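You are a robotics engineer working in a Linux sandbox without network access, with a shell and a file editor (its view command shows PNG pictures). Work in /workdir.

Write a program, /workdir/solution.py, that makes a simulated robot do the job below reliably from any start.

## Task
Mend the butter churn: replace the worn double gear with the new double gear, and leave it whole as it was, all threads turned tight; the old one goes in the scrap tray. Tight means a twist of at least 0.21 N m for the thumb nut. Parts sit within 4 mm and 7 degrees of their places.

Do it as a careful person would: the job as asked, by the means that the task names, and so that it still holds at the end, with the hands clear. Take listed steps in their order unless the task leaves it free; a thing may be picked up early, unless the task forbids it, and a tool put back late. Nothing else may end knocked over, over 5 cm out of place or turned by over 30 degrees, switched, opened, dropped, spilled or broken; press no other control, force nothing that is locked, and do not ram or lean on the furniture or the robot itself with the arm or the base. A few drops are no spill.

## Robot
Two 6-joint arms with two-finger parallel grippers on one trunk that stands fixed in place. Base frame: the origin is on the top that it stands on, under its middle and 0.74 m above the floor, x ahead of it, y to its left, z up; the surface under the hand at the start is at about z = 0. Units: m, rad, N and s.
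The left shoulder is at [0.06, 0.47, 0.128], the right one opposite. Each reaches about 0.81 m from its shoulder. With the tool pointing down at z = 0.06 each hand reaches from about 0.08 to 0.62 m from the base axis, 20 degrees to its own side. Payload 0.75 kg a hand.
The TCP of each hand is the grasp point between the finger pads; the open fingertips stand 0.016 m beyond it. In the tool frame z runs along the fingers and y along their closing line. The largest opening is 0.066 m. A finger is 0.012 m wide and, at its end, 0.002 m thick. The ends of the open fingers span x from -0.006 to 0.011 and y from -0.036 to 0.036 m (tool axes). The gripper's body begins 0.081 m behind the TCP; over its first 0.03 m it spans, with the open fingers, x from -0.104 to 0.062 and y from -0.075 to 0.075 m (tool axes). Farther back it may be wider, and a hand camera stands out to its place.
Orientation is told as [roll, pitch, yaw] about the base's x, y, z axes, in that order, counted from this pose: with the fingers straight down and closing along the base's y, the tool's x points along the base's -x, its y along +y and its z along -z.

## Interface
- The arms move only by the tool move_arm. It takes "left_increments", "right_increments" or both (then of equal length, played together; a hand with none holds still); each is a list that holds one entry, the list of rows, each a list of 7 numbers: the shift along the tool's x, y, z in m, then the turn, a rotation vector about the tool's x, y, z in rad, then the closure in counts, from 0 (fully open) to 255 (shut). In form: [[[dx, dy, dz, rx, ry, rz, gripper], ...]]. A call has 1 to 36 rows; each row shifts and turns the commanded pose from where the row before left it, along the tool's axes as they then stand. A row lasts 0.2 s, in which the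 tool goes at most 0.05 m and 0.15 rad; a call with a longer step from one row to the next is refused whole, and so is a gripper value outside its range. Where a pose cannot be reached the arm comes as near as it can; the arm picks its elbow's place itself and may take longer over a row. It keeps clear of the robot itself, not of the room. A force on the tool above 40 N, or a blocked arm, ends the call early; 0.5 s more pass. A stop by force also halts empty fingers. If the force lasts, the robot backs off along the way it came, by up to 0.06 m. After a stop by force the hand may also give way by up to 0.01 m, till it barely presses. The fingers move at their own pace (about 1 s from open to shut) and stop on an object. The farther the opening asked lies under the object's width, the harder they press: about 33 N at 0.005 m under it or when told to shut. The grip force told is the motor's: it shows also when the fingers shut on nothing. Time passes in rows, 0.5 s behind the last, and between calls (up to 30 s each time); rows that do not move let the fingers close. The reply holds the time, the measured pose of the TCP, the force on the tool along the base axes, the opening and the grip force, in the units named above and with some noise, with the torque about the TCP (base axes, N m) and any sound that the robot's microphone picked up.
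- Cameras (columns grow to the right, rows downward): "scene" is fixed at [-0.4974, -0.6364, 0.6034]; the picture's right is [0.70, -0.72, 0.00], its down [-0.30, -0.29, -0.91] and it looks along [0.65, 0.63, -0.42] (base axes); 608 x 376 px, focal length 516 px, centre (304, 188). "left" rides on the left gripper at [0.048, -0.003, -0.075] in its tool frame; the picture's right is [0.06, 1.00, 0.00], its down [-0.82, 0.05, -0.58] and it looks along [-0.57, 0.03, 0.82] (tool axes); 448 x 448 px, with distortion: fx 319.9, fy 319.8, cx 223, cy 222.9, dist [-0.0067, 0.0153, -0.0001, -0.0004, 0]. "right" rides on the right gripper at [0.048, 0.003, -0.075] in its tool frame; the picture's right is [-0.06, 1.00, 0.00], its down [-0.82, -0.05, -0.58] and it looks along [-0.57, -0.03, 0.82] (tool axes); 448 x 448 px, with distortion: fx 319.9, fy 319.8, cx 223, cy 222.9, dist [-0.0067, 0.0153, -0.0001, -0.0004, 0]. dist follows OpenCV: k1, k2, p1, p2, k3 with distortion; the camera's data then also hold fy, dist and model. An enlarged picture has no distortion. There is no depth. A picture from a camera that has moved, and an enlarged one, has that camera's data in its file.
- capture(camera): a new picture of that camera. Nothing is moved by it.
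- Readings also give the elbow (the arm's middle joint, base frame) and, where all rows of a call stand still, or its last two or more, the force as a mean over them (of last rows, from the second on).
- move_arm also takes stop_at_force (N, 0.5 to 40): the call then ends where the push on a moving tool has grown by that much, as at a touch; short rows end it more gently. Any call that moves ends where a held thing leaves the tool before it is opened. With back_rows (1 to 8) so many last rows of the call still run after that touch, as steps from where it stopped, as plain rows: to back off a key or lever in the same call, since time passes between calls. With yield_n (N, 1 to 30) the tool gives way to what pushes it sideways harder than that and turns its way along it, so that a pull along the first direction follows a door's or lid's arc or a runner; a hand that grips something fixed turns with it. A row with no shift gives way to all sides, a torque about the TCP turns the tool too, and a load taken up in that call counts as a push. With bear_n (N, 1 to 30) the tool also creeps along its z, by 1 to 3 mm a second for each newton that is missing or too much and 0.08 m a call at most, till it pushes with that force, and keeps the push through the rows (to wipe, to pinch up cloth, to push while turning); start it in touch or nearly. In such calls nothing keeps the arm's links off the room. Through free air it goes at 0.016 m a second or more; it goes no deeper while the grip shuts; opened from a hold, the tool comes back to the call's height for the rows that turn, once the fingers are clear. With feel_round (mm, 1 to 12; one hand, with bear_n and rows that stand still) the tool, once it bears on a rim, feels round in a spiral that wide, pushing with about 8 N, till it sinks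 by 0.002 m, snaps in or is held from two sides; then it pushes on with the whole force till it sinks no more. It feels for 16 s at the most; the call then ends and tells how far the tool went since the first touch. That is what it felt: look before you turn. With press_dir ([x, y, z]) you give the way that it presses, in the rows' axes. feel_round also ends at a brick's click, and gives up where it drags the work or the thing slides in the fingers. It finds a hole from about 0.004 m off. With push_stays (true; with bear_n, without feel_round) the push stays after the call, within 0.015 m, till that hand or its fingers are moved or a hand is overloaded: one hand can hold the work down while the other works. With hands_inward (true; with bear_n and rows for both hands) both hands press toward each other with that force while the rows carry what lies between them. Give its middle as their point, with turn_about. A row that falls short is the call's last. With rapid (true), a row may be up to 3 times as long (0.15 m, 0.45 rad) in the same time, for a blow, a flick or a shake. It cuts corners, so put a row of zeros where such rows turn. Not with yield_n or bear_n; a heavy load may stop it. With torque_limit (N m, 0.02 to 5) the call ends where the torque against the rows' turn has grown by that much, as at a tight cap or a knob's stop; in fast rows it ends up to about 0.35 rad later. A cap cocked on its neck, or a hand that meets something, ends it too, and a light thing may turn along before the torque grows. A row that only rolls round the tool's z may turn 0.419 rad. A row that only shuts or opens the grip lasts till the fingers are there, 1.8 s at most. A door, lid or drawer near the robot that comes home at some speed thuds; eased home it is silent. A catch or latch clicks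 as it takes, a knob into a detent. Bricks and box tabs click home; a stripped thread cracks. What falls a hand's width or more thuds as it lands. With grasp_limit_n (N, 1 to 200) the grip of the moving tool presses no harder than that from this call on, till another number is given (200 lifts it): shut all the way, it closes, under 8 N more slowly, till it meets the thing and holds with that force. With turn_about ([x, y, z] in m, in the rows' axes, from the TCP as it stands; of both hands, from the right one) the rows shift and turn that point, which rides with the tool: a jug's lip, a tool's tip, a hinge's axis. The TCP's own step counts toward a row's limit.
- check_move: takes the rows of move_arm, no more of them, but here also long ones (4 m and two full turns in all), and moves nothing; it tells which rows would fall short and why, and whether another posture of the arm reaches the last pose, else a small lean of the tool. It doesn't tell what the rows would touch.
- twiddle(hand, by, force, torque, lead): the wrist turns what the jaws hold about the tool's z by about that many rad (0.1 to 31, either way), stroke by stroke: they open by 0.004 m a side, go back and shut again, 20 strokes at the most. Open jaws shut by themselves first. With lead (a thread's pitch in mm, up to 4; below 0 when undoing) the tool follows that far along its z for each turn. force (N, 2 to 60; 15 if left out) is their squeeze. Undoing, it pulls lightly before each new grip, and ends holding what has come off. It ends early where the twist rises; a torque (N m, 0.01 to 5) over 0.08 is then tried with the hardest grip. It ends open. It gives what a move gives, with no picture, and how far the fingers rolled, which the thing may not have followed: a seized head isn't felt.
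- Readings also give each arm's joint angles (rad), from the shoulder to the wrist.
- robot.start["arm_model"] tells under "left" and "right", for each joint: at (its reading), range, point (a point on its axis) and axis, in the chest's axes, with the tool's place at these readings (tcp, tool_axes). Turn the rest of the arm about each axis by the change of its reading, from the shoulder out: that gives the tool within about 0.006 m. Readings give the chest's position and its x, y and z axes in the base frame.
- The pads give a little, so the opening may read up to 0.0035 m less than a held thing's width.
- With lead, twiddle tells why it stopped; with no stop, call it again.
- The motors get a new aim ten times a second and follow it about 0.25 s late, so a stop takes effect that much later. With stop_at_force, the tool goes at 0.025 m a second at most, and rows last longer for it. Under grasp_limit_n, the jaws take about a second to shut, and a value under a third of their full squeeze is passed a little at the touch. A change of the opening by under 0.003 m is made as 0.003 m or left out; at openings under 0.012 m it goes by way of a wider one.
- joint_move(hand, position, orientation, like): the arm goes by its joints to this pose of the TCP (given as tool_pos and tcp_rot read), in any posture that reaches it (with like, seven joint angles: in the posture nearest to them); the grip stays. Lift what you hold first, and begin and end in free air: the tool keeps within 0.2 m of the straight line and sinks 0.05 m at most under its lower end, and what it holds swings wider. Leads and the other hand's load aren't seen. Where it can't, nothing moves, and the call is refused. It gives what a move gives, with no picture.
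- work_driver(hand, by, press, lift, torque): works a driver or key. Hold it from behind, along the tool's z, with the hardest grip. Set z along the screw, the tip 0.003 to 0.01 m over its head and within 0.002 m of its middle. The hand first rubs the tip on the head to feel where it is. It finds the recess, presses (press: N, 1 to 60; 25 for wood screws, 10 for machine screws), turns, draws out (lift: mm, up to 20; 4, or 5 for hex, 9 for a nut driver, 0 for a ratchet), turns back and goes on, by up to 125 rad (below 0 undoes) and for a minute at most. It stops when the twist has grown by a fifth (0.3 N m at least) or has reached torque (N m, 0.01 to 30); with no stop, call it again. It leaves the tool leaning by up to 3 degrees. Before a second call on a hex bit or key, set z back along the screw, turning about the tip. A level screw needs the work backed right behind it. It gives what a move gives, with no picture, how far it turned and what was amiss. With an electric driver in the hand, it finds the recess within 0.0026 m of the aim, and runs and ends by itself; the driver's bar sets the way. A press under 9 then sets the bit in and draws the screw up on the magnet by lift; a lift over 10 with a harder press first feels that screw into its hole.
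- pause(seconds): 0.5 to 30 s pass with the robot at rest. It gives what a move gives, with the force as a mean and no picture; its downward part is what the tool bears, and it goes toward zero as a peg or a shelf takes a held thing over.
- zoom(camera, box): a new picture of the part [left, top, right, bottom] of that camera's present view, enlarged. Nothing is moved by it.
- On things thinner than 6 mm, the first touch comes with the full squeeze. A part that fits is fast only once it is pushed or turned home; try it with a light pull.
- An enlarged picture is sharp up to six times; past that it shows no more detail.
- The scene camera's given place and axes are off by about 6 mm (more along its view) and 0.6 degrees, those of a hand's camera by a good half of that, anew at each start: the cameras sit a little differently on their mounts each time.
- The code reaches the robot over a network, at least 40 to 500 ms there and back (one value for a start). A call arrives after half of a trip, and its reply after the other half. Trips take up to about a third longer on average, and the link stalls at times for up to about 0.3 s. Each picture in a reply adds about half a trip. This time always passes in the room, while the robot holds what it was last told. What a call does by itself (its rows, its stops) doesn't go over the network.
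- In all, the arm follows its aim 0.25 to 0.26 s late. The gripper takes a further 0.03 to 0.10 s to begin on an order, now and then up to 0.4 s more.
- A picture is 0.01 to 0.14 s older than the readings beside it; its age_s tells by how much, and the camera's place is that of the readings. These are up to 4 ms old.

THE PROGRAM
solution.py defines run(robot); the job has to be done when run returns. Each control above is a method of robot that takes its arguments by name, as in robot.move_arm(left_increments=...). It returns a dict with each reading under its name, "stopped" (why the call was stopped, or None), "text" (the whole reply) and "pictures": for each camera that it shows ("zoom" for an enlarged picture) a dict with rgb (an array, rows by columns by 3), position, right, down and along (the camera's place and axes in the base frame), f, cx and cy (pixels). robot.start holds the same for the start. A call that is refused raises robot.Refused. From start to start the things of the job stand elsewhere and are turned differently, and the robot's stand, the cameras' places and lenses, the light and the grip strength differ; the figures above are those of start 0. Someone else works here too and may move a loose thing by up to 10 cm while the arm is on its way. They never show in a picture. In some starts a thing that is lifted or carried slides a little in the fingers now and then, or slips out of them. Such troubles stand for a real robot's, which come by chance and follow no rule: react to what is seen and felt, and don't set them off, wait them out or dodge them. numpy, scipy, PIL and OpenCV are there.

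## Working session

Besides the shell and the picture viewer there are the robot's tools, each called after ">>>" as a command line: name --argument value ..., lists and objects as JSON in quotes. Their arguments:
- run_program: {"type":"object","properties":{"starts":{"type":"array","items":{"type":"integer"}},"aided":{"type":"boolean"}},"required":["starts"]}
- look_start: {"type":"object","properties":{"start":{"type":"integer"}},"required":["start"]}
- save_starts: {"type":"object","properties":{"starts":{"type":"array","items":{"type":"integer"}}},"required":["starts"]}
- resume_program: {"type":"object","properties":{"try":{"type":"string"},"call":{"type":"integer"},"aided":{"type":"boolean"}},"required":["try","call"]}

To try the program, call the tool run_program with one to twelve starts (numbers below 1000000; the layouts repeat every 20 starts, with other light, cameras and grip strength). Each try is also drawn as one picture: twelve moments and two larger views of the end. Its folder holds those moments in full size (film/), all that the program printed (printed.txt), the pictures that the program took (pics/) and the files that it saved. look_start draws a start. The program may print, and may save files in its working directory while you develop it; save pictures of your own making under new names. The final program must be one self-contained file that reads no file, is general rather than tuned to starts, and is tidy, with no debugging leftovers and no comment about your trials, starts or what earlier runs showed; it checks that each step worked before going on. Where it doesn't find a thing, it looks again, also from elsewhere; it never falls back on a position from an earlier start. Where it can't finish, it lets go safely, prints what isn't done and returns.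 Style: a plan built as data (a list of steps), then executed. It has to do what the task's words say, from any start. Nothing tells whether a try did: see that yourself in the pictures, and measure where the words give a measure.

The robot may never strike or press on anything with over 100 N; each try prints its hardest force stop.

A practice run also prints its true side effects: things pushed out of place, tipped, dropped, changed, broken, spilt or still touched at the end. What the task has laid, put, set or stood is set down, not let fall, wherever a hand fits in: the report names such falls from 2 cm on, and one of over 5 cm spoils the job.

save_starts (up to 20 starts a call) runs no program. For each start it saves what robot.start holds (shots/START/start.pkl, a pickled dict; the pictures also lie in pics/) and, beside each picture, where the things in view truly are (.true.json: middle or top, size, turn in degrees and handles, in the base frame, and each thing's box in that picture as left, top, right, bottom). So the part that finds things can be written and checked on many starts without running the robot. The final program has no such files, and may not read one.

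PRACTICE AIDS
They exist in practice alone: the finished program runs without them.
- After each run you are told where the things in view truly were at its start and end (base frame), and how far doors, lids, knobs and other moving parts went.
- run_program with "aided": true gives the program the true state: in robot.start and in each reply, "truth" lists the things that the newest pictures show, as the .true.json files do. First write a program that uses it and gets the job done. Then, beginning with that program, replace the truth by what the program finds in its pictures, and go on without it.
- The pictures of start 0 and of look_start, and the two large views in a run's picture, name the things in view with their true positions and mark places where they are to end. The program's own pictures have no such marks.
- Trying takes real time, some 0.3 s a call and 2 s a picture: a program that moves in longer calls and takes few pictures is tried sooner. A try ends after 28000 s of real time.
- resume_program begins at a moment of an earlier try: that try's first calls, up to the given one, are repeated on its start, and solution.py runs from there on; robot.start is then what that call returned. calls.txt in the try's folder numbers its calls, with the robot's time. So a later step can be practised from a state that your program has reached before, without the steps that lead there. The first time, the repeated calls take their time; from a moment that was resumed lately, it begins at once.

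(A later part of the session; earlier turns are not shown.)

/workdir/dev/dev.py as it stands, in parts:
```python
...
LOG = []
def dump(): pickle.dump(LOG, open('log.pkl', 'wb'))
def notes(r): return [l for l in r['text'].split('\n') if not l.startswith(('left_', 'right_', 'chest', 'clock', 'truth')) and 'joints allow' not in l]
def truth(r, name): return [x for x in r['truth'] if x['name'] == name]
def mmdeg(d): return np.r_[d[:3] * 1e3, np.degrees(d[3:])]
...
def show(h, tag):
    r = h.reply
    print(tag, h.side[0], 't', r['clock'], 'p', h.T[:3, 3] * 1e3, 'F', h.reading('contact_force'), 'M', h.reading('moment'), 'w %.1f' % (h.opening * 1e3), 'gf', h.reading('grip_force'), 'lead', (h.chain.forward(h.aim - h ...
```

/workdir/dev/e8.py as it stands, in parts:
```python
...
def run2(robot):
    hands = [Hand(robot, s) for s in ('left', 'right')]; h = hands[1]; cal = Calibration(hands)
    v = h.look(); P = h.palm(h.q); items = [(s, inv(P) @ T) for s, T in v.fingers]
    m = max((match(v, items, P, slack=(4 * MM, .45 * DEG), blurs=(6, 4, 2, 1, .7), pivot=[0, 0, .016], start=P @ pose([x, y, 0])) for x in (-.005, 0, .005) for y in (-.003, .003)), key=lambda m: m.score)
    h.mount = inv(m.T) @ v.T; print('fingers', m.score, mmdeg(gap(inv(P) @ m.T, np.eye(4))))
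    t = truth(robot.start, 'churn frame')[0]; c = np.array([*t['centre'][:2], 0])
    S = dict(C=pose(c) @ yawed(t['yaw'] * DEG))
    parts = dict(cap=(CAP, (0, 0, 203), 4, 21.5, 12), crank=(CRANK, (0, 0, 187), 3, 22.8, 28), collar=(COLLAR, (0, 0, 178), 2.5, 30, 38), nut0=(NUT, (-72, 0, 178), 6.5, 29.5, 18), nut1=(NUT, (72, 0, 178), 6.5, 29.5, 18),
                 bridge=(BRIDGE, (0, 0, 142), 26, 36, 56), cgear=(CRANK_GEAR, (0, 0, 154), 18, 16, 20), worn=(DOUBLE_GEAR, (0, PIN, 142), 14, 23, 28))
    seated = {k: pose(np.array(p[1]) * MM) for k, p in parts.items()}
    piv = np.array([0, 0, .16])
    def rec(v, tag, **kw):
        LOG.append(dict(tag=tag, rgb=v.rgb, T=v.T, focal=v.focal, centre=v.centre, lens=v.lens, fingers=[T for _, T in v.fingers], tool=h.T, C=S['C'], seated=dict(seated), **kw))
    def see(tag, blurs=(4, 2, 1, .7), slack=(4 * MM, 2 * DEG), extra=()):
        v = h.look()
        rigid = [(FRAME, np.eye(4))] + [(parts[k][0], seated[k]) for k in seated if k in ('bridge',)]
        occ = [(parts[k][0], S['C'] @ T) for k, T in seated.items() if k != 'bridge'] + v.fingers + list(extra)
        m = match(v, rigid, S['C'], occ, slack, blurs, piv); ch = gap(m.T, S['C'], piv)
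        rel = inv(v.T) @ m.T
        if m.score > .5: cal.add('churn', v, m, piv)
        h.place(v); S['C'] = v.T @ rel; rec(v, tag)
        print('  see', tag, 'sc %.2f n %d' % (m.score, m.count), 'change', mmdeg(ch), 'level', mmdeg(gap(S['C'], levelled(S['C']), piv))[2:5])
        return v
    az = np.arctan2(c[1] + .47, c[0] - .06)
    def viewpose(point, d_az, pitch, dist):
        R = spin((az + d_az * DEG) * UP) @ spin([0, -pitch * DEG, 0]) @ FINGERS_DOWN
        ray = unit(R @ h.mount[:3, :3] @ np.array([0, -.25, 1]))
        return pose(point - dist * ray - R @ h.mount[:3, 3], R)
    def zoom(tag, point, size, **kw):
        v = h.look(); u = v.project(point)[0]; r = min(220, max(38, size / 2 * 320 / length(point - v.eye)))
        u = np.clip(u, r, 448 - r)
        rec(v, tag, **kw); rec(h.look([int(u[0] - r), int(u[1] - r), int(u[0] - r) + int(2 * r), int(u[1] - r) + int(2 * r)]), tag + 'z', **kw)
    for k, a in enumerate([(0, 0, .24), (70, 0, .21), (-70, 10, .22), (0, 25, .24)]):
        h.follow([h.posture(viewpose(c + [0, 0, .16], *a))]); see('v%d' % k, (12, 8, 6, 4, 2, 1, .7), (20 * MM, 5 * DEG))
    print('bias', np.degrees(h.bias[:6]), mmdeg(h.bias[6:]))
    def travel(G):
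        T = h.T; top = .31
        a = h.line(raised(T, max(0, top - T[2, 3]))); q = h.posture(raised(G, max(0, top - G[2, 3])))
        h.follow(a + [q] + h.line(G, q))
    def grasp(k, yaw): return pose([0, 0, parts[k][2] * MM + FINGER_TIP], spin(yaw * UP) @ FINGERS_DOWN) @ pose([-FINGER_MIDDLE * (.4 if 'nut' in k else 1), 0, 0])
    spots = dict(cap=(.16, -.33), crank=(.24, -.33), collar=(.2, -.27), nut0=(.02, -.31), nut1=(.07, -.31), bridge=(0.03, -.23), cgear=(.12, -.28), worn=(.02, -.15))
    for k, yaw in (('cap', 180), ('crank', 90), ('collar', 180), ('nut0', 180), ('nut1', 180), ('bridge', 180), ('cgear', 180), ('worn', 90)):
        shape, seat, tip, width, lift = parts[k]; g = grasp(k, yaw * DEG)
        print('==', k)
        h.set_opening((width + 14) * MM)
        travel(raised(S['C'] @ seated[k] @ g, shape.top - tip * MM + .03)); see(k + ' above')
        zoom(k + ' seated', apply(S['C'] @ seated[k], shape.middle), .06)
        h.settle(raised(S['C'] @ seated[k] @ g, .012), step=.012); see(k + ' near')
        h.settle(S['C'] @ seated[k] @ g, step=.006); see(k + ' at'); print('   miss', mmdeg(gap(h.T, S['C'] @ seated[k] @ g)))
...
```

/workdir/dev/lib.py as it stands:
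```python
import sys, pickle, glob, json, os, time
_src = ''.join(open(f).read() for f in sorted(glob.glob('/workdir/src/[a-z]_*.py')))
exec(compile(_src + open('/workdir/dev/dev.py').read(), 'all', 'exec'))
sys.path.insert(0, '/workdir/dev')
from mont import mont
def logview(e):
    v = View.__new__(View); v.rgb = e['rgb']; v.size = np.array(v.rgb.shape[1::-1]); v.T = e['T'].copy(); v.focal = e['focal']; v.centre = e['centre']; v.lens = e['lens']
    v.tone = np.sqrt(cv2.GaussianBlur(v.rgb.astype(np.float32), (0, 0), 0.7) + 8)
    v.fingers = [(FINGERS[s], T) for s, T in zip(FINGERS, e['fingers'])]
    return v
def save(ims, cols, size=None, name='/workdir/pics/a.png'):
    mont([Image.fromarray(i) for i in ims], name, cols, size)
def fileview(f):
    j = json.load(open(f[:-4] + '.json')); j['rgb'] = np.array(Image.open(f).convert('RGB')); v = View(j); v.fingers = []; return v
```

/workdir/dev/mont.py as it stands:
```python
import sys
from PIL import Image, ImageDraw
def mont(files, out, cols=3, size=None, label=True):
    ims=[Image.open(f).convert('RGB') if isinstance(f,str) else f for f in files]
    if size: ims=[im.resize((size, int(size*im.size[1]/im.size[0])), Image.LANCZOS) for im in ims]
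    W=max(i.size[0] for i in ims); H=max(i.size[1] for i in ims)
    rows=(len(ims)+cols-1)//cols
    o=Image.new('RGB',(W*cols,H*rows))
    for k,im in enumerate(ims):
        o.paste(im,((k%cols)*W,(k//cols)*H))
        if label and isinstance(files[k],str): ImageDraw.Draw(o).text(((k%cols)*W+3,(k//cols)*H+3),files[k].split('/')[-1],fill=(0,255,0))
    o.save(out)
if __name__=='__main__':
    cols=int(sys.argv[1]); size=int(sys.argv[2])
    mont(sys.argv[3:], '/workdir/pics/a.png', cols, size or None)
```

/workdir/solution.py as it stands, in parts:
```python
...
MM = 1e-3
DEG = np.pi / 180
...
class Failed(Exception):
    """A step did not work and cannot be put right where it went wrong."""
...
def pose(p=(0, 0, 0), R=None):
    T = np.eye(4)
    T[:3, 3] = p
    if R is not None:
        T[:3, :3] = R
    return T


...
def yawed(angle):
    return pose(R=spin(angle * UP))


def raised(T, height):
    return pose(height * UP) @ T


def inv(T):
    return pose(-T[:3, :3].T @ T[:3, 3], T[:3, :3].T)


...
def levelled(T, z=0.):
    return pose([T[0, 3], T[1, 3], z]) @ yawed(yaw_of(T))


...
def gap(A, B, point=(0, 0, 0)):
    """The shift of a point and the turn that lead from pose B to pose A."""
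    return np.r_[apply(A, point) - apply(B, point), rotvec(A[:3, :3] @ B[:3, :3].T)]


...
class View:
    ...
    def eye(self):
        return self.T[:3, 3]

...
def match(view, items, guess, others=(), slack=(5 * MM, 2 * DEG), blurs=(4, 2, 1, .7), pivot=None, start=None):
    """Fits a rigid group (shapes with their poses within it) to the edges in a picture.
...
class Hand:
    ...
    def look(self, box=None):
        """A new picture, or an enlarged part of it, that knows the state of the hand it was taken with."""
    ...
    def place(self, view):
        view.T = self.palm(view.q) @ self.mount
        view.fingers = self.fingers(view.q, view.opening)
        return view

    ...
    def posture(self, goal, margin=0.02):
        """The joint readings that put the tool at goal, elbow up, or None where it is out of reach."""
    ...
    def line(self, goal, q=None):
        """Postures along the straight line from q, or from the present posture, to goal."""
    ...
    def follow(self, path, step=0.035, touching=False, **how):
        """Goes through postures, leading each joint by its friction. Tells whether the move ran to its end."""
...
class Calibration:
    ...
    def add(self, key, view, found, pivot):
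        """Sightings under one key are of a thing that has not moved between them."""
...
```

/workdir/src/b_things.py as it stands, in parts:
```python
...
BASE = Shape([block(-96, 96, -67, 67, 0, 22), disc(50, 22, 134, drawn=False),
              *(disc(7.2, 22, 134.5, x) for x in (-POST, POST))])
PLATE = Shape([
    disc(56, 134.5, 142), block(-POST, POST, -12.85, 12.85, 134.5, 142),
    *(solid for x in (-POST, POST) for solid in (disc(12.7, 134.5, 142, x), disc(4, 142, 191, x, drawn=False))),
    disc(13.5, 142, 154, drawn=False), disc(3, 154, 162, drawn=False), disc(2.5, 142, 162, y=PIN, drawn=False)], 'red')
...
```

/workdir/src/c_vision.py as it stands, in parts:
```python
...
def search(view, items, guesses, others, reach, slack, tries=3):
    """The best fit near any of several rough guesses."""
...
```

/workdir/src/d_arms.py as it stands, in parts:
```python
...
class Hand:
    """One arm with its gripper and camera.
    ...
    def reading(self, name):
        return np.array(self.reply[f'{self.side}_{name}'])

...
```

View /workdir/pics/a.png

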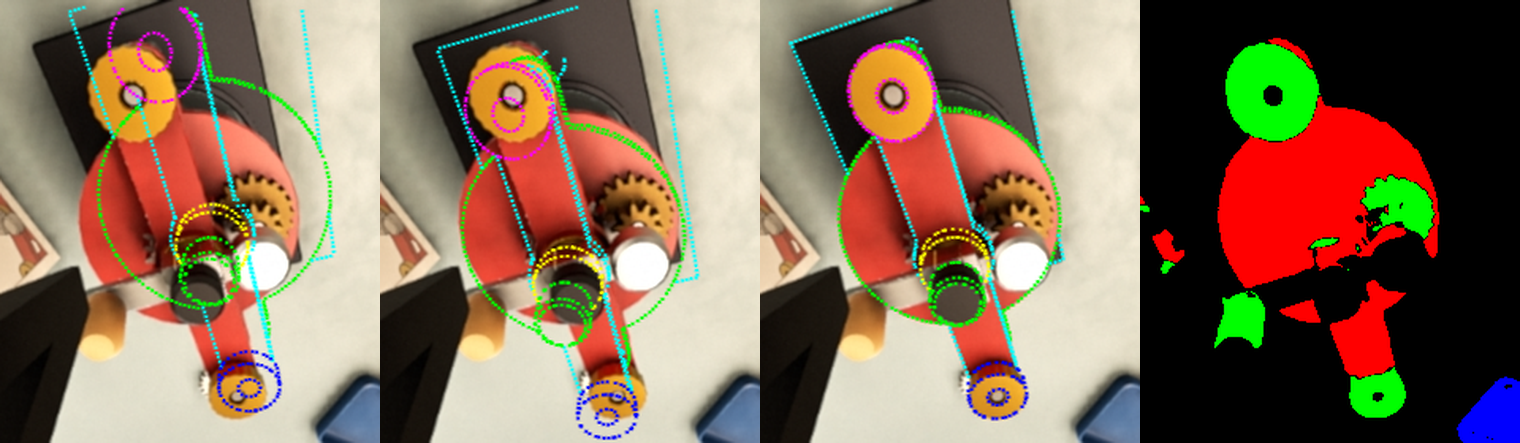

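```bash
cd /workdir && python3 - <<'EOF'
p='dev/e8.py'; s=open(p).read()
s=s.replace('''    t = truth(robot.start, 'churn frame')[0]; c = np.array([*t['centre'][:2], 0])
    S = dict(C=pose(c) @ yawed(t['yaw'] * DEG))
''','''    t = truth(robot.start, 'churn frame')[0]; c = np.array([*t['centre'][:2], 0])
    S = dict(C=pose(c) @ yawed(t['yaw'] * DEG))
''')
a=s.index("    def see("); b=s.index("    az = np.arctan2")
s=s[:a]+'''    def see(tag, rough=0, extra=()):
        v = h.look()
        firm = ('bridge', 'nut0', 'nut1') if rough else ('bridge',)
        rigid = [(PLATE, np.eye(4))] + [(parts[k][0], seated[k]) for k in seated if k in firm]
        occ = [(parts[k][0], S['C'] @ T) for k, T in seated.items() if k not in firm] + v.fingers + list(extra)
        start = S['C']
        if rough: start = search(v, rigid, [raised(S['C'], z) @ yawed(a * DEG) for z in (-.012, 0, .012) for a in (-5, 0, 5)], occ, rough, (15 * MM, 5 * DEG)).T
        m = match(v, rigid + [(BASE, np.eye(4))], start, occ, (4 * MM, 2 * DEG), (3, 2, 1, .7), piv); ch = gap(m.T, S['C'], piv)
        rel = inv(v.T) @ m.T
        if m.score > .6: cal.add('churn', v, m, piv)
        h.place(v)
        if m.score > .5: S['C'] = v.T @ rel
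        rec(v, tag)
        print('  see', tag, 'sc %.2f n %d' % (m.score, m.count), 'change', mmdeg(ch), 'level', mmdeg(gap(S['C'], levelled(S['C']), piv))[2:5], flush=True)
        if m.score < .4: raise Failed('lost')
        return v
'''+s[b:]
s=s.replace('''enumerate([(0, 0, .24), (70, 0, .21), (-70, 10, .22), (0, 25, .24)]):
        h.follow([h.posture(viewpose(c + [0, 0, .16], *a))]); see('v%d' % k, (12, 8, 6, 4, 2, 1, .7), (20 * MM, 5 * DEG))''','''enumerate([(0, 0, .26), (70, 0, .24), (-70, 10, .26), (0, 20, .3)]):
        h.follow([h.posture(viewpose(c + [0, 0, .16], *a))]); see('v%d' % k, 45)''')
s=s.replace('''        h.follow(a + [q] + h.line(G, q))''','''        if not h.follow(a + [q] + h.line(G, q)): show(h, 'STOP'); raise Failed('stopped')''')
s=s.replace("spots = dict(cap=(.16, -.33), crank=(.24, -.33), collar=(.2, -.27), nut0=(.02, -.31), nut1=(.07, -.31), bridge=(0.03, -.23), cgear=(.12, -.28), worn=(.02, -.15))",
"spots = dict(cap=(.17, -.33), crank=(.235, -.36), collar=(.2, -.28), nut0=(.0, -.28), nut1=(.06, -.29), bridge=(0.0, -.2), cgear=(.125, -.285), worn=(-.06, -.28))")
open(p,'w').write(s)
EOF
cat > dev/mk.sh <<'EOF'
#!/bin/sh
cd /workdir && cat src/[a-z]_*.py dev/dev.py dev/$1.py > solution.py && python3 -c "import solution"
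EOF
sh dev/mk.sh e8
```

```text
(no output)
```

>>> run_program --starts '[2]' --aided true

```text
start 2: the program crashed; ended at 98 s after 83 calls; force stops 0; side effects: none; picture: runs/012_start2/film.png
truly, at the start (base frame, m): churn frame middle [0.204, -0.103, 0.096], turned -101.0 degrees; churn jar middle [0.204, -0.103, 0.078], turned -101.0 degrees; churn paddle middle [0.204, -0.103, 0.094], turned -101.0 degrees; gear plate middle [0.204, -0.103, 0.148], turned -101.0 degrees; new double gear middle [0.271, 0.092, 0.011], turned -134.0 degrees; crank gear middle [0.204, -0.103, 0.183], turned -101.0 degrees; gear bridge middle [0.204, -0.103, 0.16], turned -101.0 degrees; churn crank middle [0.209, -0.104, 0.208], turned -101.0 degrees; crank cap middle [0.204, -0.103, 0.211], turned -101.0 degrees; thumb nut middle [0.191, -0.174, 0.186], turned -101.0 degrees; worn double gear middle [0.172, -0.097, 0.153], turned -101.0 degrees; leaflet middle [0.428, -0.292, 0.133], turned -89.0 degrees; window gable middle [0.32, 0.575, 0.073], turned 90.0 degrees; door gable middle [0.38, 0.575, 0.073], turned 90.0 degrees; gingerbread wall middle [0.44, 0.575, 0.045], turned 90.0 degrees; biscuit rack middle [0.41, 0.575, 0.011], turned 90.0 degrees
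truly, at the end (base frame, m): churn frame middle [0.204, -0.103, 0.096], turned -101.0 degrees; churn jar middle [0.204, -0.103, 0.078], turned -101.0 degrees; churn paddle middle [0.204, -0.103, 0.094], turned -101.0 degrees; gear plate middle [0.204, -0.103, 0.148], turned -101.0 degrees; new double gear middle [0.271, 0.092, 0.011], turned -134.0 degrees; crank gear middle [0.204, -0.103, 0.183], turned -101.0 degrees; gear bridge middle [0.204, -0.103, 0.16], turned -101.0 degrees; crank collar middle [0.204, -0.294, 0.005], turned -111.0 degrees; churn crank middle [0.239, -0.37, 0.021], turned -30.0 degrees; crank cap middle [0.173, -0.344, 0.008], turned -110.0 degrees; thumb nut middle [0.217, -0.032, 0.186], turned -101.0 degrees; thumb nut middle [0.191, -0.174, 0.186], turned -101.0 degrees; worn double gear middle [0.172, -0.097, 0.153], turned -101.0 degrees; leaflet middle [0.428, -0.292, 0.133], turned -89.0 degrees; window gable middle [0.32, 0.575, 0.073], turned 90.0 degrees; door gable middle [0.38, 0.575, 0.073], turned 90.0 degrees
Traceback (most recent call last):
  File "solution.py", line 727, in run
    try: run2(robot)
         ~~~~^^^^^^^
  File "solution.py", line 781, in run2
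    travel(raised(S['C'] @ seated[k] @ g, shape.top - tip * MM + .03)); see(k + ' above')
    ~~~~~~^^^^^^^^^^^^^^^^^^^^^^^^^^^^^^^^^^^^^^^^^^^^^^^^^^^^^^^^^^^^
  File "solution.py", line 774, in travel
    if not h.follow(a + [q] + h.line(G, q)): show(h, 'STOP'); raise Failed('stopped')
           ~~~~~~~~^^^^^^^^^^^^^^^^^^^^^^^^
  File "solution.py", line 600, in follow
    d = gap(self.chain.forward(goal), self.chain.forward(q))
            ~~~~~~~~~~~~~~~~~~^^^^^^
  File "solution.py", line 477, in forward
    return self.links(q)[0]
           ~~~~~~~~~~^^^
  File "solution.py", line 469, in links
    for point, axis, angle in zip(self.points, self.axes, q - self.rest):
                                                          ~~^~~~~~~~~~~
TypeError: unsupported operand type(s) for -: 'NoneType' and 'float'
```

```bash
cd /workdir && cut -c1-230 runs/012_start2/out.txt
```

```text
fingers 0.9916317991631799 [-1.66  4.89  1.35 -0.29  0.15 -0.43]
  see v0 sc 0.84 n 484 change [21.23  3.67 -4.18 -1.99 -5.21  1.14] level [-0.02 -0.   -0.03]
  see v1 sc 0.90 n 672 change [ 0.29 -0.07  0.4  -0.08 -0.14 -0.04] level [ 0.16 -0.02 -0.04]
  see v2 sc 0.78 n 540 change [-0.45 -1.5  -2.44 -0.36  0.31 -0.14] level [-0.97  0.02 -0.07]
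  see v3 sc 0.82 n 437 change [-0.99  0.43  0.05 -0.15 -0.04 -0.04] level [-0.1  -0.06 -0.03]
bias [-0.   -0.55 -0.44  5.57  0.97  0.94] [-0.05  0.34 -0.1  -0.24 -0.1   0.03]
== cap
  see cap above sc 0.89 n 220 change [ 0.71 -0.54 -0.5   0.97 -0.1   0.27] level [-0.42  0.82 -0.14]
  see cap near sc 0.92 n 231 change [ 0.13  0.71  0.38 -1.42  0.26 -0.02] level [-0.07 -0.51  0.09]
  see cap at sc 0.93 n 241 change [ 0.09  0.1  -0.08 -0.    0.04  0.01] level [-0.13 -0.44  0.12]
   miss [ 0.02  0.44 -0.24 -0.36 -0.06 -0.17]
gripped r t 25.1 p [190.13 -87.69 222.56] F [-0.1 -0.4 -0.1] M [ 0.   -0.06  0.  ] w 21.1 gf 33.1 lead [0.56 0.58 3.37]  
lifted r t 26.1 p [189.6  -87.94 233.09] F [-0.6 -1.8 -2.5] M [ 0.02 -0.06 -0.04] w 21.1 gf 33.2 lead [ 0.91  0.83 -0.68]  
  see cap lifted sc 0.93 n 213 change [-0.03 -0.04 -0.38 -0.4   0.03 -0.06] level [-0.47 -0.8   0.13]
over spot r t 33.4 p [ 172.   -327.95   43.51] F [0.5 0.6 0.6] M [-0.05  0.04 -0.01] w 21.1 gf 32.8 lead [-1.34 -1.77 -2.45]  
low r t 34.6 p [ 170.22 -330.34   27.24] F [1.5 0.  1.9] M [-0.05  0.08  0.  ] w 21.1 gf 33.0 lead [-0.84 -1.23 -1.21]  
down r t 36.4 p [ 169.5  -330.78   20.12] F [0.4 0.9 1.8] M [ 0.08 -0.08 -0.01] w 21.1 gf 33.4 lead [0. 0. 0.] stopped in row 5 (right hand): the force on the tool changed by as much as was asked; the commanded pose now lies on th
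   bottom z 0.390310517982162
[('new double gear', [0.271, 0.092, 0.011], -134.0, 0), ('crank cap', [0.173, -0.344, 0.008], -110.0, 0)] [ 169.14 -333.51    0.39] calls 34
== crank
  see crank above sc 0.86 n 413 change [ 0.15 -0.63  0.46  1.03 -0.49 -0.16] level [ 0.02  0.15 -0.27]
  see crank near sc 0.88 n 487 change [ 0.17  0.02  0.39 -0.07 -0.2  -0.13] level [ 0.37  0.05 -0.4 ]
  see crank at sc 0.91 n 484 change [ 0.31  0.12 -0.03  0.04  0.08 -0.01] level [ 0.31  0.08 -0.3 ]
   miss [-0.05 -0.7  -2.16 -0.39  0.14 -0.2 ]
gripped r t 54.5 p [192.62 -92.85 204.24] F [-0.5 -2.4  0.5] M [ 0.07 -0.02 -0.01] w 22.4 gf 33.4 lead [-0.14  0.7   0.19]  
lifted r t 56.4 p [192.39 -92.63 230.46] F [-0.4 -2.8 -2.4] M [0.08 0.01 0.04] w 22.4 gf 32.7 lead [0.28 0.53 1.41]  
  see crank lifted sc 0.85 n 416 change [-0.17 -0.17 -0.03 -0.05 -0.07  0.08] level [ 0.25  0.02 -0.32]
over spot r t 64.0 p [ 236.14 -359.67   40.12] F [ 0.4  0.5 -0.2] M [-0.04  0.    0.  ] w 22.4 gf 32.5 lead [-1.94 -1.2  -2.57]  
low r t 65.3 p [ 234.83 -360.51   24.31] F [ 0.5  0.3 -0.5] M [-0.01  0.06  0.01] w 22.4 gf 32.7 lead [-1.65 -1.06 -1.75]  
down r t 66.9 p [ 234.89 -360.01   18.68] F [0.2 0.5 1. ] M [ 0.09 -0.14 -0.03] w 22.4 gf 32.7 lead [0. 0. 0.] stopped in row 5 (right hand): the force on the tool changed by as much as was asked; the commanded pose now lies on th
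   bottom z 1.779131273343594
[('new double gear', [0.271, 0.092, 0.011], -134.0, 0), ('churn crank', [0.239, -0.37, 0.021], -30.0, 0), ('crank cap', [0.173, -0.344, 0.008], -110.0, 0)] [ 232.69 -362.33    1.78] calls 60
== collar
  see collar above sc 0.93 n 311 change [-0.07  0.46 -0.26 -0.24  0.4   0.26] level [-0.01 -0.2   0.07]
  see collar near sc 0.88 n 305 change [ 0.03 -0.18 -0.26  0.07 -0.04  0.02] level [-0.24 -0.11  0.03]
  see collar at sc 0.89 n 319 change [ 0.24 -0.2  -0.15  0.05 -0.08  0.01] level [-0.35 -0.05 -0.05]
   miss [-0.4  -0.6   2.25 -0.08  0.24  0.36]
gripped r t 83.0 p [188.81 -89.46 198.65] F [ 0.1 -3.1  0.4] M [ 0.   -0.08  0.  ] w 28.9 gf 32.8 lead [ 0.69  1.32 -1.38]  
lifted r t 85.4 p [189.03 -89.53 237.25] F [-1.9 -2.9 -2.3] M [ 0.1  -0.01 -0.01] w 28.9 gf 33.0 lead [ 0.36  1.06 -1.22]  
  see collar lifted sc 0.97 n 250 change [-0.19 -0.52  0.14  0.51  0.02  0.  ] level [-0.19  0.44 -0.04]
over spot r t 92.1 p [ 202.68 -280.64   46.08] F [0.5 0.1 0.7] M [-0.02  0.02  0.04] w 28.9 gf 33.2 lead [-1.38 -1.73 -2.77]  
low r t 93.4 p [ 199.16 -280.69   29.05] F [0.2 1.1 0.6] M [-0.04  0.05  0.  ] w 28.9 gf 33.1 lead [-0.37 -0.88 -1.62]  
down r t 95.2 p [ 197.71 -280.77   21.04] F [-0.1  0.8  0. ] M [ 0.1  -0.09  0.01] w 28.9 gf 33.5 lead [0. 0. 0.] stopped in row 6 (right hand): the force on the tool changed by as much as was asked; the commanded pose now lies on
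   bottom z 0.04099234239662852
[('new double gear', [0.271, 0.092, 0.011], -134.0, 0), ('crank collar', [0.204, -0.294, 0.005], -111.0, 0), ('churn crank', [0.239, -0.37, 0.021], -30.0, 0), ('crank cap', [0.173, -0.344, 0.008], -110.0, 0)] [ 198.04 -283.19    0
== nut0
```

```bash
cd /workdir && sed -i 's/T = h.T; top = .31/T = h.T; top = .28/' dev/e8.py && sh dev/mk.sh e8
```

```text
(no output)
```

>>> run_program --starts '[2]' --aided true

```text
start 2: the program crashed; ended at 333 s after 239 calls; force stops 0; side effects: none; picture: runs/013_start2/film.png
truly, at the start (base frame, m): churn frame middle [0.204, -0.103, 0.096], turned -101.0 degrees; churn jar middle [0.204, -0.103, 0.078], turned -101.0 degrees; churn paddle middle [0.204, -0.103, 0.094], turned -101.0 degrees; gear plate middle [0.204, -0.103, 0.148], turned -101.0 degrees; new double gear middle [0.271, 0.092, 0.011], turned -134.0 degrees; crank gear middle [0.204, -0.103, 0.183], turned -101.0 degrees; gear bridge middle [0.204, -0.103, 0.16], turned -101.0 degrees; churn crank middle [0.209, -0.104, 0.208], turned -101.0 degrees; crank cap middle [0.204, -0.103, 0.211], turned -101.0 degrees; thumb nut middle [0.191, -0.174, 0.186], turned -101.0 degrees; worn double gear middle [0.172, -0.097, 0.153], turned -101.0 degrees; leaflet middle [0.428, -0.292, 0.133], turned -89.0 degrees; window gable middle [0.32, 0.575, 0.073], turned 90.0 degrees; door gable middle [0.38, 0.575, 0.073], turned 90.0 degrees; gingerbread wall middle [0.44, 0.575, 0.045], turned 90.0 degrees; biscuit rack middle [0.41, 0.575, 0.011], turned 90.0 degrees
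truly, at the end (base frame, m): churn frame middle [0.204, -0.103, 0.096], turned -101.0 degrees; churn jar middle [0.204, -0.103, 0.078], turned -101.0 degrees; churn paddle middle [0.204, -0.103, 0.094], turned -101.0 degrees; gear plate middle [0.204, -0.103, 0.148], turned -101.0 degrees; crank gear middle [0.204, -0.103, 0.183], turned -100.0 degrees; gear bridge middle [0.015, -0.208, 0.018], turned 5.0 degrees; churn crank middle [0.241, -0.368, 0.021], turned -30.0 degrees; thumb nut middle [0.01, -0.29, 0.008], turned -110.0 degrees; thumb nut middle [0.067, -0.302, 0.008], turned -114.0 degrees; worn double gear middle [0.172, -0.097, 0.153], turned -101.0 degrees; window gable middle [0.32, 0.575, 0.073], turned 90.0 degrees; door gable middle [0.38, 0.575, 0.073], turned 90.0 degrees; gingerbread wall middle [0.44, 0.575, 0.045], turned 90.0 degrees; biscuit rack middle [0.41, 0.575, 0.011], turned 90.0 degrees; gingerbread wall middle [0.5, 0.575, 0.045], turned 90.0 degrees; leaflet middle [0.428, -0.292, 0.133], turned -89.0 degrees
Traceback (most recent call last):
  File "solution.py", line 727, in run
    try: run2(robot)
         ~~~~^^^^^^^
  File "solution.py", line 811, in run2
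    print([(x['name'], x['centre'], x['yaw'], x['tilt']) for x in h.reply['truth'] if x['centre'][2] < .05], put[:3, 3] * 1e3, 'calls', robot._n)
                                                                                      ~^^^^^^^^^^
KeyError: 'centre'
```

```bash
cd /workdir; sed -n '/== nut0/,$p' runs/013_start2/out.txt | cut -c1-170
```

```text
== nut0
  see nut0 above sc 0.92 n 198 change [-0.36  0.26  0.86 -0.13 -0.33 -0.26] level [ 0.55  0.16 -0.29]
  see nut0 near sc 0.89 n 212 change [-0.22 -0.46  0.04  0.05  0.09 -0.25] level [ 0.56  0.19 -0.18]
  see nut0 at sc 0.94 n 230 change [ 0.46  0.46 -0.96 -0.06  0.08  0.13] level [-0.35  0.12 -0.1 ]
   miss [ 0.09 -1.09  6.76  0.45 -0.09  0.09]
   break r t 113.5 p [200.41 -19.02 200.99] F [-0.2 -0.3  4.3] M [ 0.    0.05 -0.16] w 28.5 gf 32.9 lead [ 1.06 -0.52 -4.28]  
   break r t 114.3 p [200.31 -19.01 201.03] F [-1.2 -0.2  4.9] M [-0.06  0.06 -0.11] w 28.5 gf 33.4 lead [ 1.16 -0.52 -4.28]  
   break r t 115.2 p [200.31 -18.91 201.03] F [-0.1  0.7  5.3] M [-0.01  0.12 -0.1 ] w 28.5 gf 33.4 lead [ 1.16 -0.62 -4.28]  
   break r t 116.1 p [200.21 -18.92 201.02] F [-1.3 -0.1  4.8] M [-0.03 -0.01 -0.1 ] w 28.5 gf 32.9 lead [ 1.26 -0.62 -4.28]  
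   break r t 116.9 p [200.21 -18.91 201.02] F [-1.  -1.7  4.9] M [-0.03  0.03 -0.07] w 28.5 gf 32.9 lead [ 1.26 -0.62 -4.28]  
   break r t 117.8 p [200.21 -18.92 201.01] F [-1.1 -2.   4.8] M [-0.01  0.2  -0.12] w 28.5 gf 33.4 lead [ 1.26 -0.62 -4.28]  
   break r t 118.7 p [200.11 -18.92 201.03] F [-1.3 -1.9  5. ] M [-0.02  0.18 -0.08] w 28.5 gf 33.2 lead [ 1.36 -0.62 -4.28]  
   break r t 119.5 p [200.11 -18.92 201.02] F [-0.7 -1.   5.2] M [ 0.04  0.19 -0.03] w 28.5 gf 32.7 lead [ 1.36 -0.63 -4.28]  
   stroke r t 123.0 p [201.91 -18.76 201.92] F [1.1 1.3 0.9] M [ 0.02  0.1  -0.07] w 28.1 gf 33.0 lead [-0.58 -0.7  -4.09]  
   stroke r t 133.3 p [201.43 -20.11 202.46] F [-1.7 -1.9  1.3] M [-0.21 -0.03 -0.06] w 28.1 gf 32.9 lead [ 0.11  1.04 -1.  ]  
   stroke r t 143.4 p [202.13 -19.3  201.81] F [ 1.5  3.  -6.4] M [-0.08 -0.08 -0.04] w 28.1 gf 32.8 lead [-1.65 -0.49  1.16]  
   stroke r t 153.5 p [201.53 -19.89 206.63] F [-1.2 -2.1 -3.3] M [-0.15 -0.21 -0.04] w 28.1 gf 33.0 lead [ 0.9   0.59 -2.3 ]  
   stroke r t 163.8 p [201.63 -20.2  208.01] F [-0.8  0.2 -0.7] M [-0.13 -0.18 -0.04] w 28.3 gf 33.3 lead [ 0.09 -0.23  1.24]  
   stroke r t 173.9 p [201.74 -20.19 207.62] F [-0.6 -0.7  2.1] M [-0.19 -0.11 -0.05] w 28.7 gf 33.3 lead [-0.36  0.12 -3.61]  
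   stroke r t 184.2 p [201.67 -19.88 207.21] F [-0.6 -2.4 -1.2] M [-0.11  0.01 -0.01] w 29.1 gf 32.7 lead [ 0.5   0.69 -0.44]  
gripped r t 184.2 p [201.67 -19.88 207.21] F [-0.6 -2.4 -1.2] M [-0.11  0.01 -0.01] w 29.1 gf 32.7 lead [ 0.5   0.69 -0.44]  
lifted r t 185.6 p [202.06 -19.16 224.53] F [-1.6 -3.9 -2.2] M [ 0.04 -0.08  0.01] w 29.1 gf 32.5 lead [ 0.09  0.05 -0.38]  
  see nut0 lifted sc 0.79 n 420 change [-0.54 -0.18 -0.2  -0.4  -0.21  0.1 ] level [-0.48 -0.21 -0.21]
over spot r t 194.3 p [   0.02 -284.53   48.83] F [0.2 0.7 0.4] M [-0.05 -0.04  0.01] w 29.1 gf 33.3 lead [-0.2   0.76 -0.76]  
low r t 195.8 p [  -0.23 -283.91   28.33] F [-0.3 -0.6  0.2] M [-0.06  0.03 -0.04] w 29.1 gf 32.8 lead [-0.42  1.53  0.14]  
down r t 197.5 p [   1.63 -286.72   20.09] F [-0.3  1.2 -1.3] M [-0.01 -0.02  0.  ] w 28.9 gf 33.1 lead [0. 0. 0.] stopped in row 5 (right hand): the force on the tool ch
   bottom z -2.3079159706535615
[('new double gear', [0.271, 0.092, 0.011], -134.0, 0), ('churn crank', [0.241, -0.368, 0.021], -30.0, 0), ('crank cap', [0.173, -0.344, 0.008], -110.0, 0), ('thumb nut',
== nut1
  see nut1 above sc 0.83 n 476 change [0.55 0.31 0.27 0.29 0.03 0.13] level [-0.2   0.07 -0.16]
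  see nut1 near sc 0.85 n 487 change [ 0.19  0.12  0.04  0.44 -0.12 -0.22] level [-0.17  0.48 -0.27]
  see nut1 at sc 0.86 n 510 change [-0.04 -0.1  -0.02 -0.07 -0.15 -0.12] level [-0.19  0.39 -0.41]
   miss [ 1.54 -0.32 -1.27  0.13  0.19  0.04]
   break r t 215.2 p [ 178.04 -162.09  200.82] F [ 0.5  2.5 -1.8] M [ 0.05  0.1  -0.1 ] w 29.1 gf 32.6 lead [0.83 0.46 2.47]  
   break r t 216.1 p [ 178.04 -162.1   200.92] F [ 0.6  0.3 -1.1] M [ 0.08  0.14 -0.08] w 29.1 gf 33.2 lead [0.83 0.46 2.37]  
   break r t 216.9 p [ 178.04 -162.08  200.94] F [ 0.2  0.1 -1.8] M [ 0.12  0.17 -0.09] w 29.1 gf 33.0 lead [0.83 0.46 2.37]  
   break r t 217.8 p [ 178.04 -162.07  200.95] F [ 0.5 -0.5  0. ] M [ 0.1   0.17 -0.07] w 29.1 gf 33.2 lead [0.83 0.45 2.37]  
   break r t 218.6 p [ 177.94 -162.09  200.93] F [ 0.  1. -1.] M [ 0.12  0.15 -0.05] w 29.1 gf 33.2 lead [0.93 0.45 2.37]  
   break r t 219.5 p [ 177.94 -162.1   200.92] F [ 1.   2.5 -0.1] M [ 0.11  0.23 -0.04] w 29.1 gf 33.0 lead [0.93 0.45 2.37]  
   break r t 220.4 p [ 177.84 -162.11  200.91] F [1.7 2.9 0.3] M [ 0.08  0.15 -0.04] w 29.1 gf 33.2 lead [1.03 0.45 2.37]  
   break r t 221.2 p [ 177.84 -162.11  200.91] F [-0.1  0.  -2.3] M [ 0.07  0.11 -0.05] w 29.1 gf 32.6 lead [1.03 0.45 2.37]  
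   stroke r t 224.8 p [ 178.43 -162.67  202.32] F [  0.6   1.7 -12.5] M [ 0.15  0.05 -0.03] w 29.1 gf 32.9 lead [0.27 1.06 2.06]  
   stroke r t 235.1 p [ 179.89 -161.53  202.11] F [ 3.8  5.8 -1. ] M [ 0.16  0.11 -0.01] w 28.3 gf 33.5 lead [-1.67 -0.18 -2.78]  
   stroke r t 245.0 p [ 178.82 -162.29  204.4 ] F [ 0.6 -0.5 -0.8] M [ 0.02  0.14 -0.08] w 28.3 gf 33.2 lead [-0.12  1.64 -0.19]  
   stroke r t 254.9 p [ 178.64 -162.57  203.51] F [-0.2  1.1  0.6] M [ 0.13  0.14 -0.03] w 28.1 gf 33.1 lead [-0.78 -0.09 -2.71]  
   stroke r t 264.9 p [ 178.26 -163.53  205.66] F [-0.4 -2.6 -1.4] M [ 0.13  0.18 -0.02] w 28.1 gf 32.6 lead [-0.87  2.95 -0.47]  
   stroke r t 275.1 p [ 179.09 -162.28  206.42] F [1.2 3.  1.3] M [ 0.08  0.19 -0.07] w 28.1 gf 33.2 lead [-1.61  0.03 -0.77]  
   stroke r t 285.4 p [ 178.44 -163.11  207.31] F [-0.1 -1.1 -0.8] M [-0.03  0.02  0.02] w 28.7 gf 33.3 lead [-0.77  2.6   0.06]  
gripped r t 285.4 p [ 178.44 -163.11  207.31] F [-0.1 -1.1 -0.8] M [-0.03  0.02  0.02] w 28.7 gf 33.3 lead [-0.77  2.6   0.06]  
lifted r t 287.0 p [ 177.47 -162.91  223.95] F [ 0.4  0.  -2.5] M [ 0.04 -0.07 -0.01] w 28.7 gf 32.9 lead [-0.01  0.42  3.78]  
  see nut1 lifted sc 0.85 n 307 change [ 0.15 -0.73  0.95 -0.23  0.12 -0.13] level [ 0.69  0.13 -0.24]
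over spot r t 296.0 p [  57.52 -295.29   50.27] F [ 0.3  0.  -0.7] M [-0.04 -0.02  0.  ] w 28.7 gf 32.6 lead [ 0.79  0.29 -0.91]  
low r t 297.4 p [  58.96 -294.3    29.3 ] F [-0.7  0.5  1. ] M [-0.07 -0.01 -0.03] w 28.7 gf 32.3 lead [0.75 2.11 0.27]  
down r t 299.2 p [  59.35 -297.44   20.99] F [-0.8  0.9  0.5] M [0.14 0.   0.01] w 28.5 gf 32.7 lead [0. 0. 0.] stopped in row 6 (right hand): the force on the tool chang
   bottom z -2.0845968163792397
[('new double gear', [0.271, 0.092, 0.011], -134.0, 0), ('crank collar', [0.204, -0.295, 0.005], -110.0, 0), ('churn crank', [0.241, -0.368, 0.021], -30.0, 0), ('crank ca
== bridge
  see bridge above sc 0.93 n 328 change [-0.42  0.11 -1.06  0.36  0.22  0.58] level [-0.35  0.48 -0.02]
  see bridge near sc 0.85 n 336 change [ 0.29  0.32  0.31 -0.46 -0.04  0.02] level [-0.03  0.02 -0.05]
  see bridge at sc 0.86 n 359 change [ 0.27  0.17 -0.16 -0.15 -0.02 -0.02] level [-0.19 -0.12 -0.07]
   miss [ 1.   -0.56 -0.38 -0.05 -0.12 -0.01]
gripped r t 315.0 p [189.74 -89.2  183.59] F [ 0.2 -2.   0.1] M [ 0.01 -0.04  0.01] w 35.3 gf 33.3 lead [ 0.27  2.04 -0.48]  
lifted r t 318.2 p [189.22 -87.64 237.73] F [-2.3 -3.4 -2.3] M [ 0.05 -0.05 -0.02] w 35.3 gf 32.9 lead [ 0.51 -0.38  1.26]  
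  see bridge lifted sc 0.99 n 119 change [-0.96 -0.76 -0.1   0.91 -0.22  0.34] level [-0.28  0.79 -0.28]
over spot r t 326.0 p [   1.2  -207.93   66.61] F [-0.3  0.9 -1.2] M [-0.05 -0.03  0.01] w 35.3 gf 32.5 lead [-0.61  2.41 -0.1 ]  
low r t 327.4 p [  -0.05 -201.27   48.71] F [0.7 0.5 0. ] M [-0.06  0.01 -0.03] w 35.3 gf 33.0 lead [-0.5   1.83 -0.22]  
down r t 329.3 p [   0.5  -204.32   40.07] F [-1.4  1.5  2.3] M [ 0.03 -0.03 -0.02] w 35.3 gf 32.8 lead [0. 0. 0.] stopped in row 6 (right hand): the force on the tool ch
   bottom z -1.703363566964572
```

```bash
cd /workdir && cat > dev/t9.py <<'EOF'
exec(open('/workdir/dev/lib.py').read())
L = pickle.load(open(sys.argv[1]+'/log.pkl','rb'))
want=sys.argv[4:]
ims=[e['rgb'] for w in want for e in L if e['tag']==w]
if not ims: print([e['tag'] for e in L])
else: save(ims,int(sys.argv[2]),int(sys.argv[3]))
EOF
python3 dev/t9.py runs/013_start2 4 380 "cap heldz" "crank heldz" "crank seatz" "collar heldz" "nut1 heldz" "nut1 seatz" "bridge held" "bridge seatz" "crank tablez" "collar tablez" "nut1 tablez" "bridge table"
```

```text
(no output)
```

View /workdir/pics/a.png

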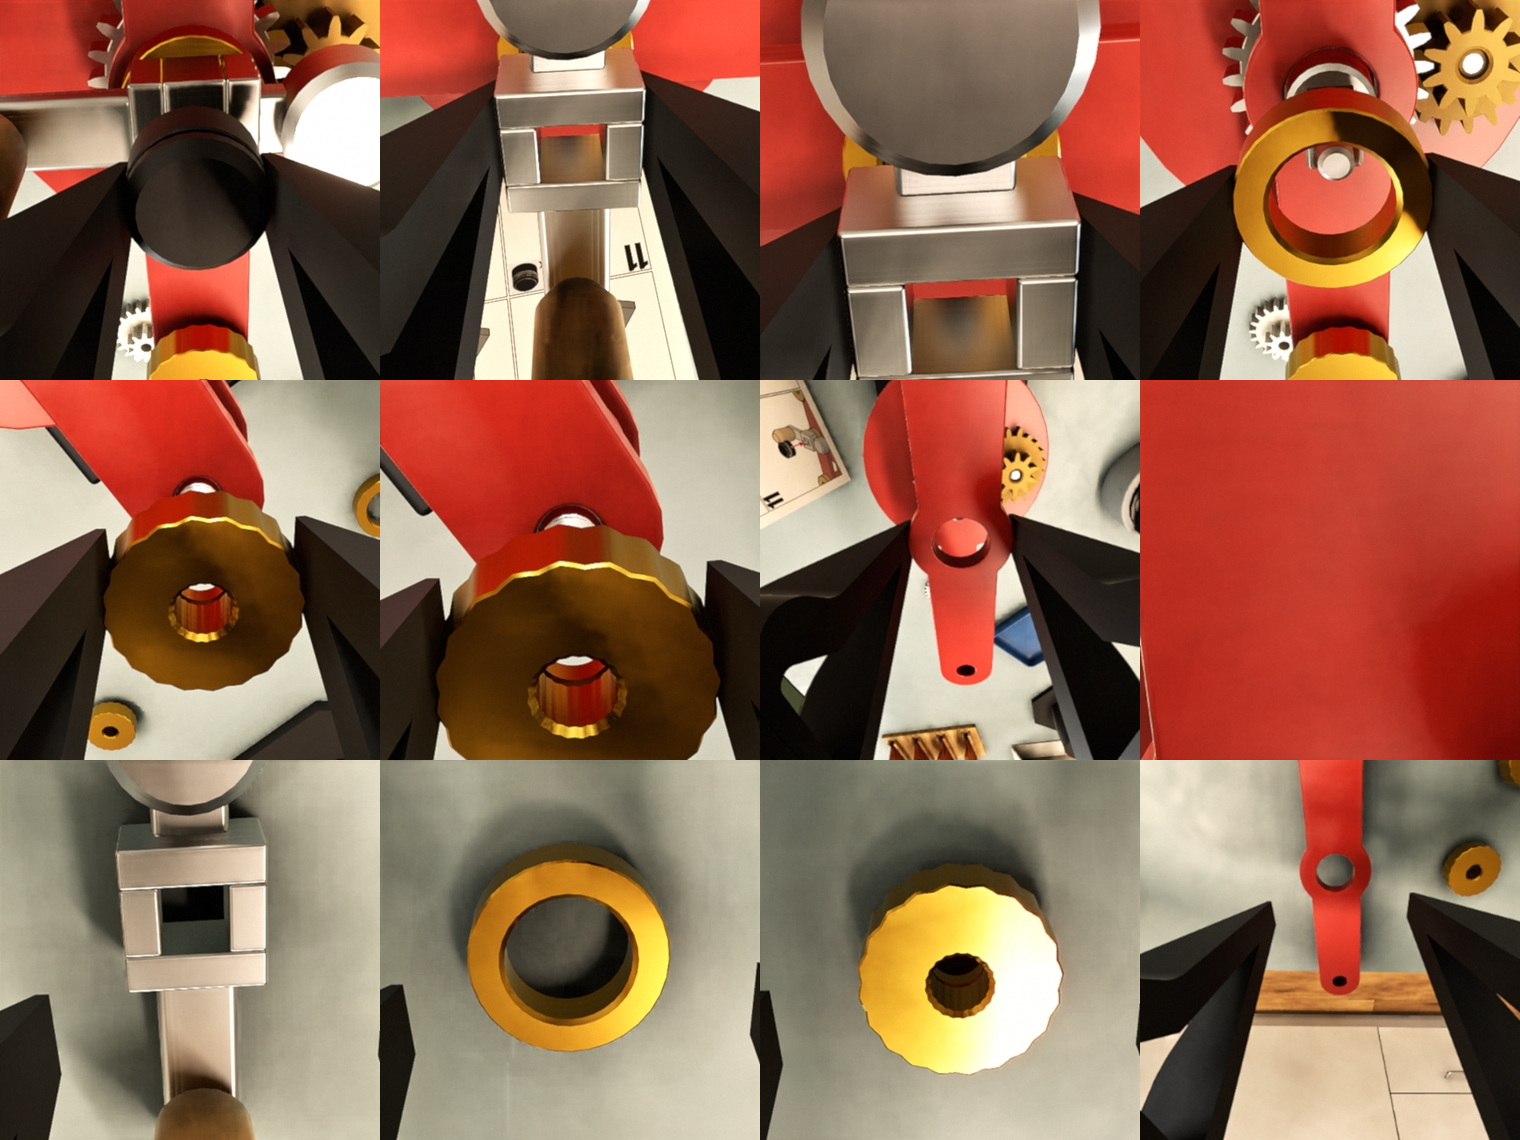

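```bash
cd /workdir && python3 - <<'EOF'
p='dev/e8.py'; s=open(p).read()
s=s.replace("for x in h.reply['truth'] if x['centre'][2] < .05]","for x in h.reply['truth'] if 'centre' in x and x['centre'][2] < .05]")
s=s.replace("        dump()\n","        dump(); pickle.dump(dict(bias=h.bias, mount=h.mount, C=S['C'], put=put), open('state_%s.pkl' % k, 'wb'))\n")
open(p,'w').write(s)
p='dev/dev.py'; s=open(p).read()
s=s.replace("def dump(): pickle.dump(LOG, open('log.pkl', 'wb'))","""MOVES = []
def dump(): pickle.dump(LOG, open('log.pkl', 'wb')); pickle.dump(MOVES, open('moves.pkl', 'wb'))
_send = Hand.send
def _logged(self, rows, **how):
    e = dict(side=self.side, q0=self.q.copy(), aim=self.aim.copy(), sag=self.sag.copy(), rows=np.array(rows), how=how, bias=self.bias.copy())
    ok = _send(self, rows, **how)
    e.update(q=self.q.copy(), ok=ok, t=self.reply['clock'], F=self.reading('contact_force'), M=self.reading('moment'), w=self.opening); MOVES.append(e)
    return ok
Hand.send = _logged""")
open(p,'w').write(s)
EOF
sh dev/mk.sh e8
```

```text
(no output)
```

>>> run_program --starts '[2,22]' --aided true

```text
start 2: the program ran to its end; ended at 420 s after 318 calls; force stops 0; side effects: none; picture: runs/014_start2/film.png
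truly, at the start (base frame, m): churn frame middle [0.204, -0.103, 0.096], turned -101.0 degrees; churn jar middle [0.204, -0.103, 0.078], turned -101.0 degrees; churn paddle middle [0.204, -0.103, 0.094], turned -101.0 degrees; gear plate middle [0.204, -0.103, 0.148], turned -101.0 degrees; new double gear middle [0.271, 0.092, 0.011], turned -134.0 degrees; crank gear middle [0.204, -0.103, 0.183], turned -101.0 degrees; gear bridge middle [0.204, -0.103, 0.16], turned -101.0 degrees; churn crank middle [0.209, -0.104, 0.208], turned -101.0 degrees; crank cap middle [0.204, -0.103, 0.211], turned -101.0 degrees; thumb nut middle [0.191, -0.174, 0.186], turned -101.0 degrees; worn double gear middle [0.172, -0.097, 0.153], turned -101.0 degrees; leaflet middle [0.428, -0.292, 0.133], turned -89.0 degrees; window gable middle [0.32, 0.575, 0.073], turned 90.0 degrees; door gable middle [0.38, 0.575, 0.073], turned 90.0 degrees; gingerbread wall middle [0.44, 0.575, 0.045], turned 90.0 degrees; biscuit rack middle [0.41, 0.575, 0.011], turned 90.0 degrees
truly, at the end (base frame, m): churn frame middle [0.204, -0.103, 0.096], turned -101.0 degrees; churn jar middle [0.204, -0.103, 0.078], turned -101.0 degrees; churn paddle middle [0.204, -0.103, 0.094], turned -101.0 degrees; gear plate middle [0.204, -0.103, 0.148], turned -101.0 degrees; small gear middle [0.204, -0.103, 0.148], turned -101.0 degrees; gear bridge middle [0.014, -0.208, 0.018], turned 5.0 degrees; churn crank middle [0.24, -0.369, 0.021], turned -30.0 degrees; thumb nut middle [0.011, -0.291, 0.008], turned -109.0 degrees; thumb nut middle [0.068, -0.303, 0.008], turned -111.0 degrees; worn double gear middle [-0.05, -0.288, 0.011], turned 16.0 degrees; churn scrap top [0.151, 0.22, 0.004],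 turned -56.0 degrees; window gable middle [0.32, 0.575, 0.073], turned 90.0 degrees; door gable middle [0.38, 0.575, 0.073], turned 90.0 degrees; leaflet middle [0.428, -0.292, 0.133], turned -89.0 degrees; gingerbread wall middle [0.44, 0.575, 0.045], turned 90.0 degrees; biscuit rack middle [0.41, 0.575, 0.011], turned 90.0 degrees

start 22: the program ran to its end; ended at 427 s after 318 calls; force stops 0; side effects: none; picture: runs/014_start22/film.png
truly, at the start (base frame, m): churn frame middle [0.204, -0.103, 0.096], turned -101.0 degrees; churn jar middle [0.204, -0.103, 0.078], turned -101.0 degrees; churn paddle middle [0.204, -0.103, 0.094], turned -101.0 degrees; gear plate middle [0.204, -0.103, 0.148], turned -101.0 degrees; small gear middle [0.204, -0.103, 0.148], turned -101.0 degrees; new double gear middle [0.271, 0.092, 0.011], turned -134.0 degrees; crank gear middle [0.204, -0.103, 0.183], turned -101.0 degrees; gear bridge middle [0.204, -0.103, 0.16], turned -101.0 degrees; crank collar middle [0.204, -0.103, 0.183], turned -101.0 degrees; churn crank middle [0.209, -0.104, 0.208], turned -101.0 degrees; crank cap middle [0.204, -0.103, 0.211], turned -101.0 degrees; thumb nut middle [0.217, -0.032, 0.186], turned -101.0 degrees; thumb nut middle [0.191, -0.174, 0.186], turned -101.0 degrees; worn double gear middle [0.172, -0.097, 0.153], turned -101.0 degrees; churn scrap top [0.151, 0.22, 0.004], turned -56.0 degrees; leaflet middle [0.428, -0.292, 0.133], turned -89.0 degrees
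truly, at the end (base frame, m): churn frame middle [0.204, -0.103, 0.096], turned -101.0 degrees; churn jar middle [0.204, -0.103, 0.078], turned -101.0 degrees; churn paddle middle [0.204, -0.103, 0.094], turned -101.0 degrees; gear plate middle [0.204, -0.104, 0.148], turned -100.0 degrees; small gear middle [0.204, -0.104, 0.148], turned -100.0 degrees; new double gear middle [0.271, 0.092, 0.011], turned -134.0 degrees; crank gear middle [0.129, -0.302, 0.029], turned -101.0 degrees; gear bridge middle [0.015, -0.211, 0.018], turned 5.0 degrees; crank collar middle [0.205, -0.292, 0.005], turned -109.0 degrees; churn crank middle [0.239, -0.371, 0.021], turned -29.0 degrees; crank cap middle [0.175, -0.341, 0.008], turned -111.0 degrees; thumb nut middle [0.066, -0.302, 0.008], turned -112.0 degrees; churn scrap top [0.151, 0.22, 0.004], turned -56.0 degrees; window gable middle [0.32, 0.575, 0.073], turned 90.0 degrees; leaflet middle [0.428, -0.292, 0.133], turned -89.0 degrees; door gable middle [0.38, 0.575, 0.073], turned 90.0 degrees
```

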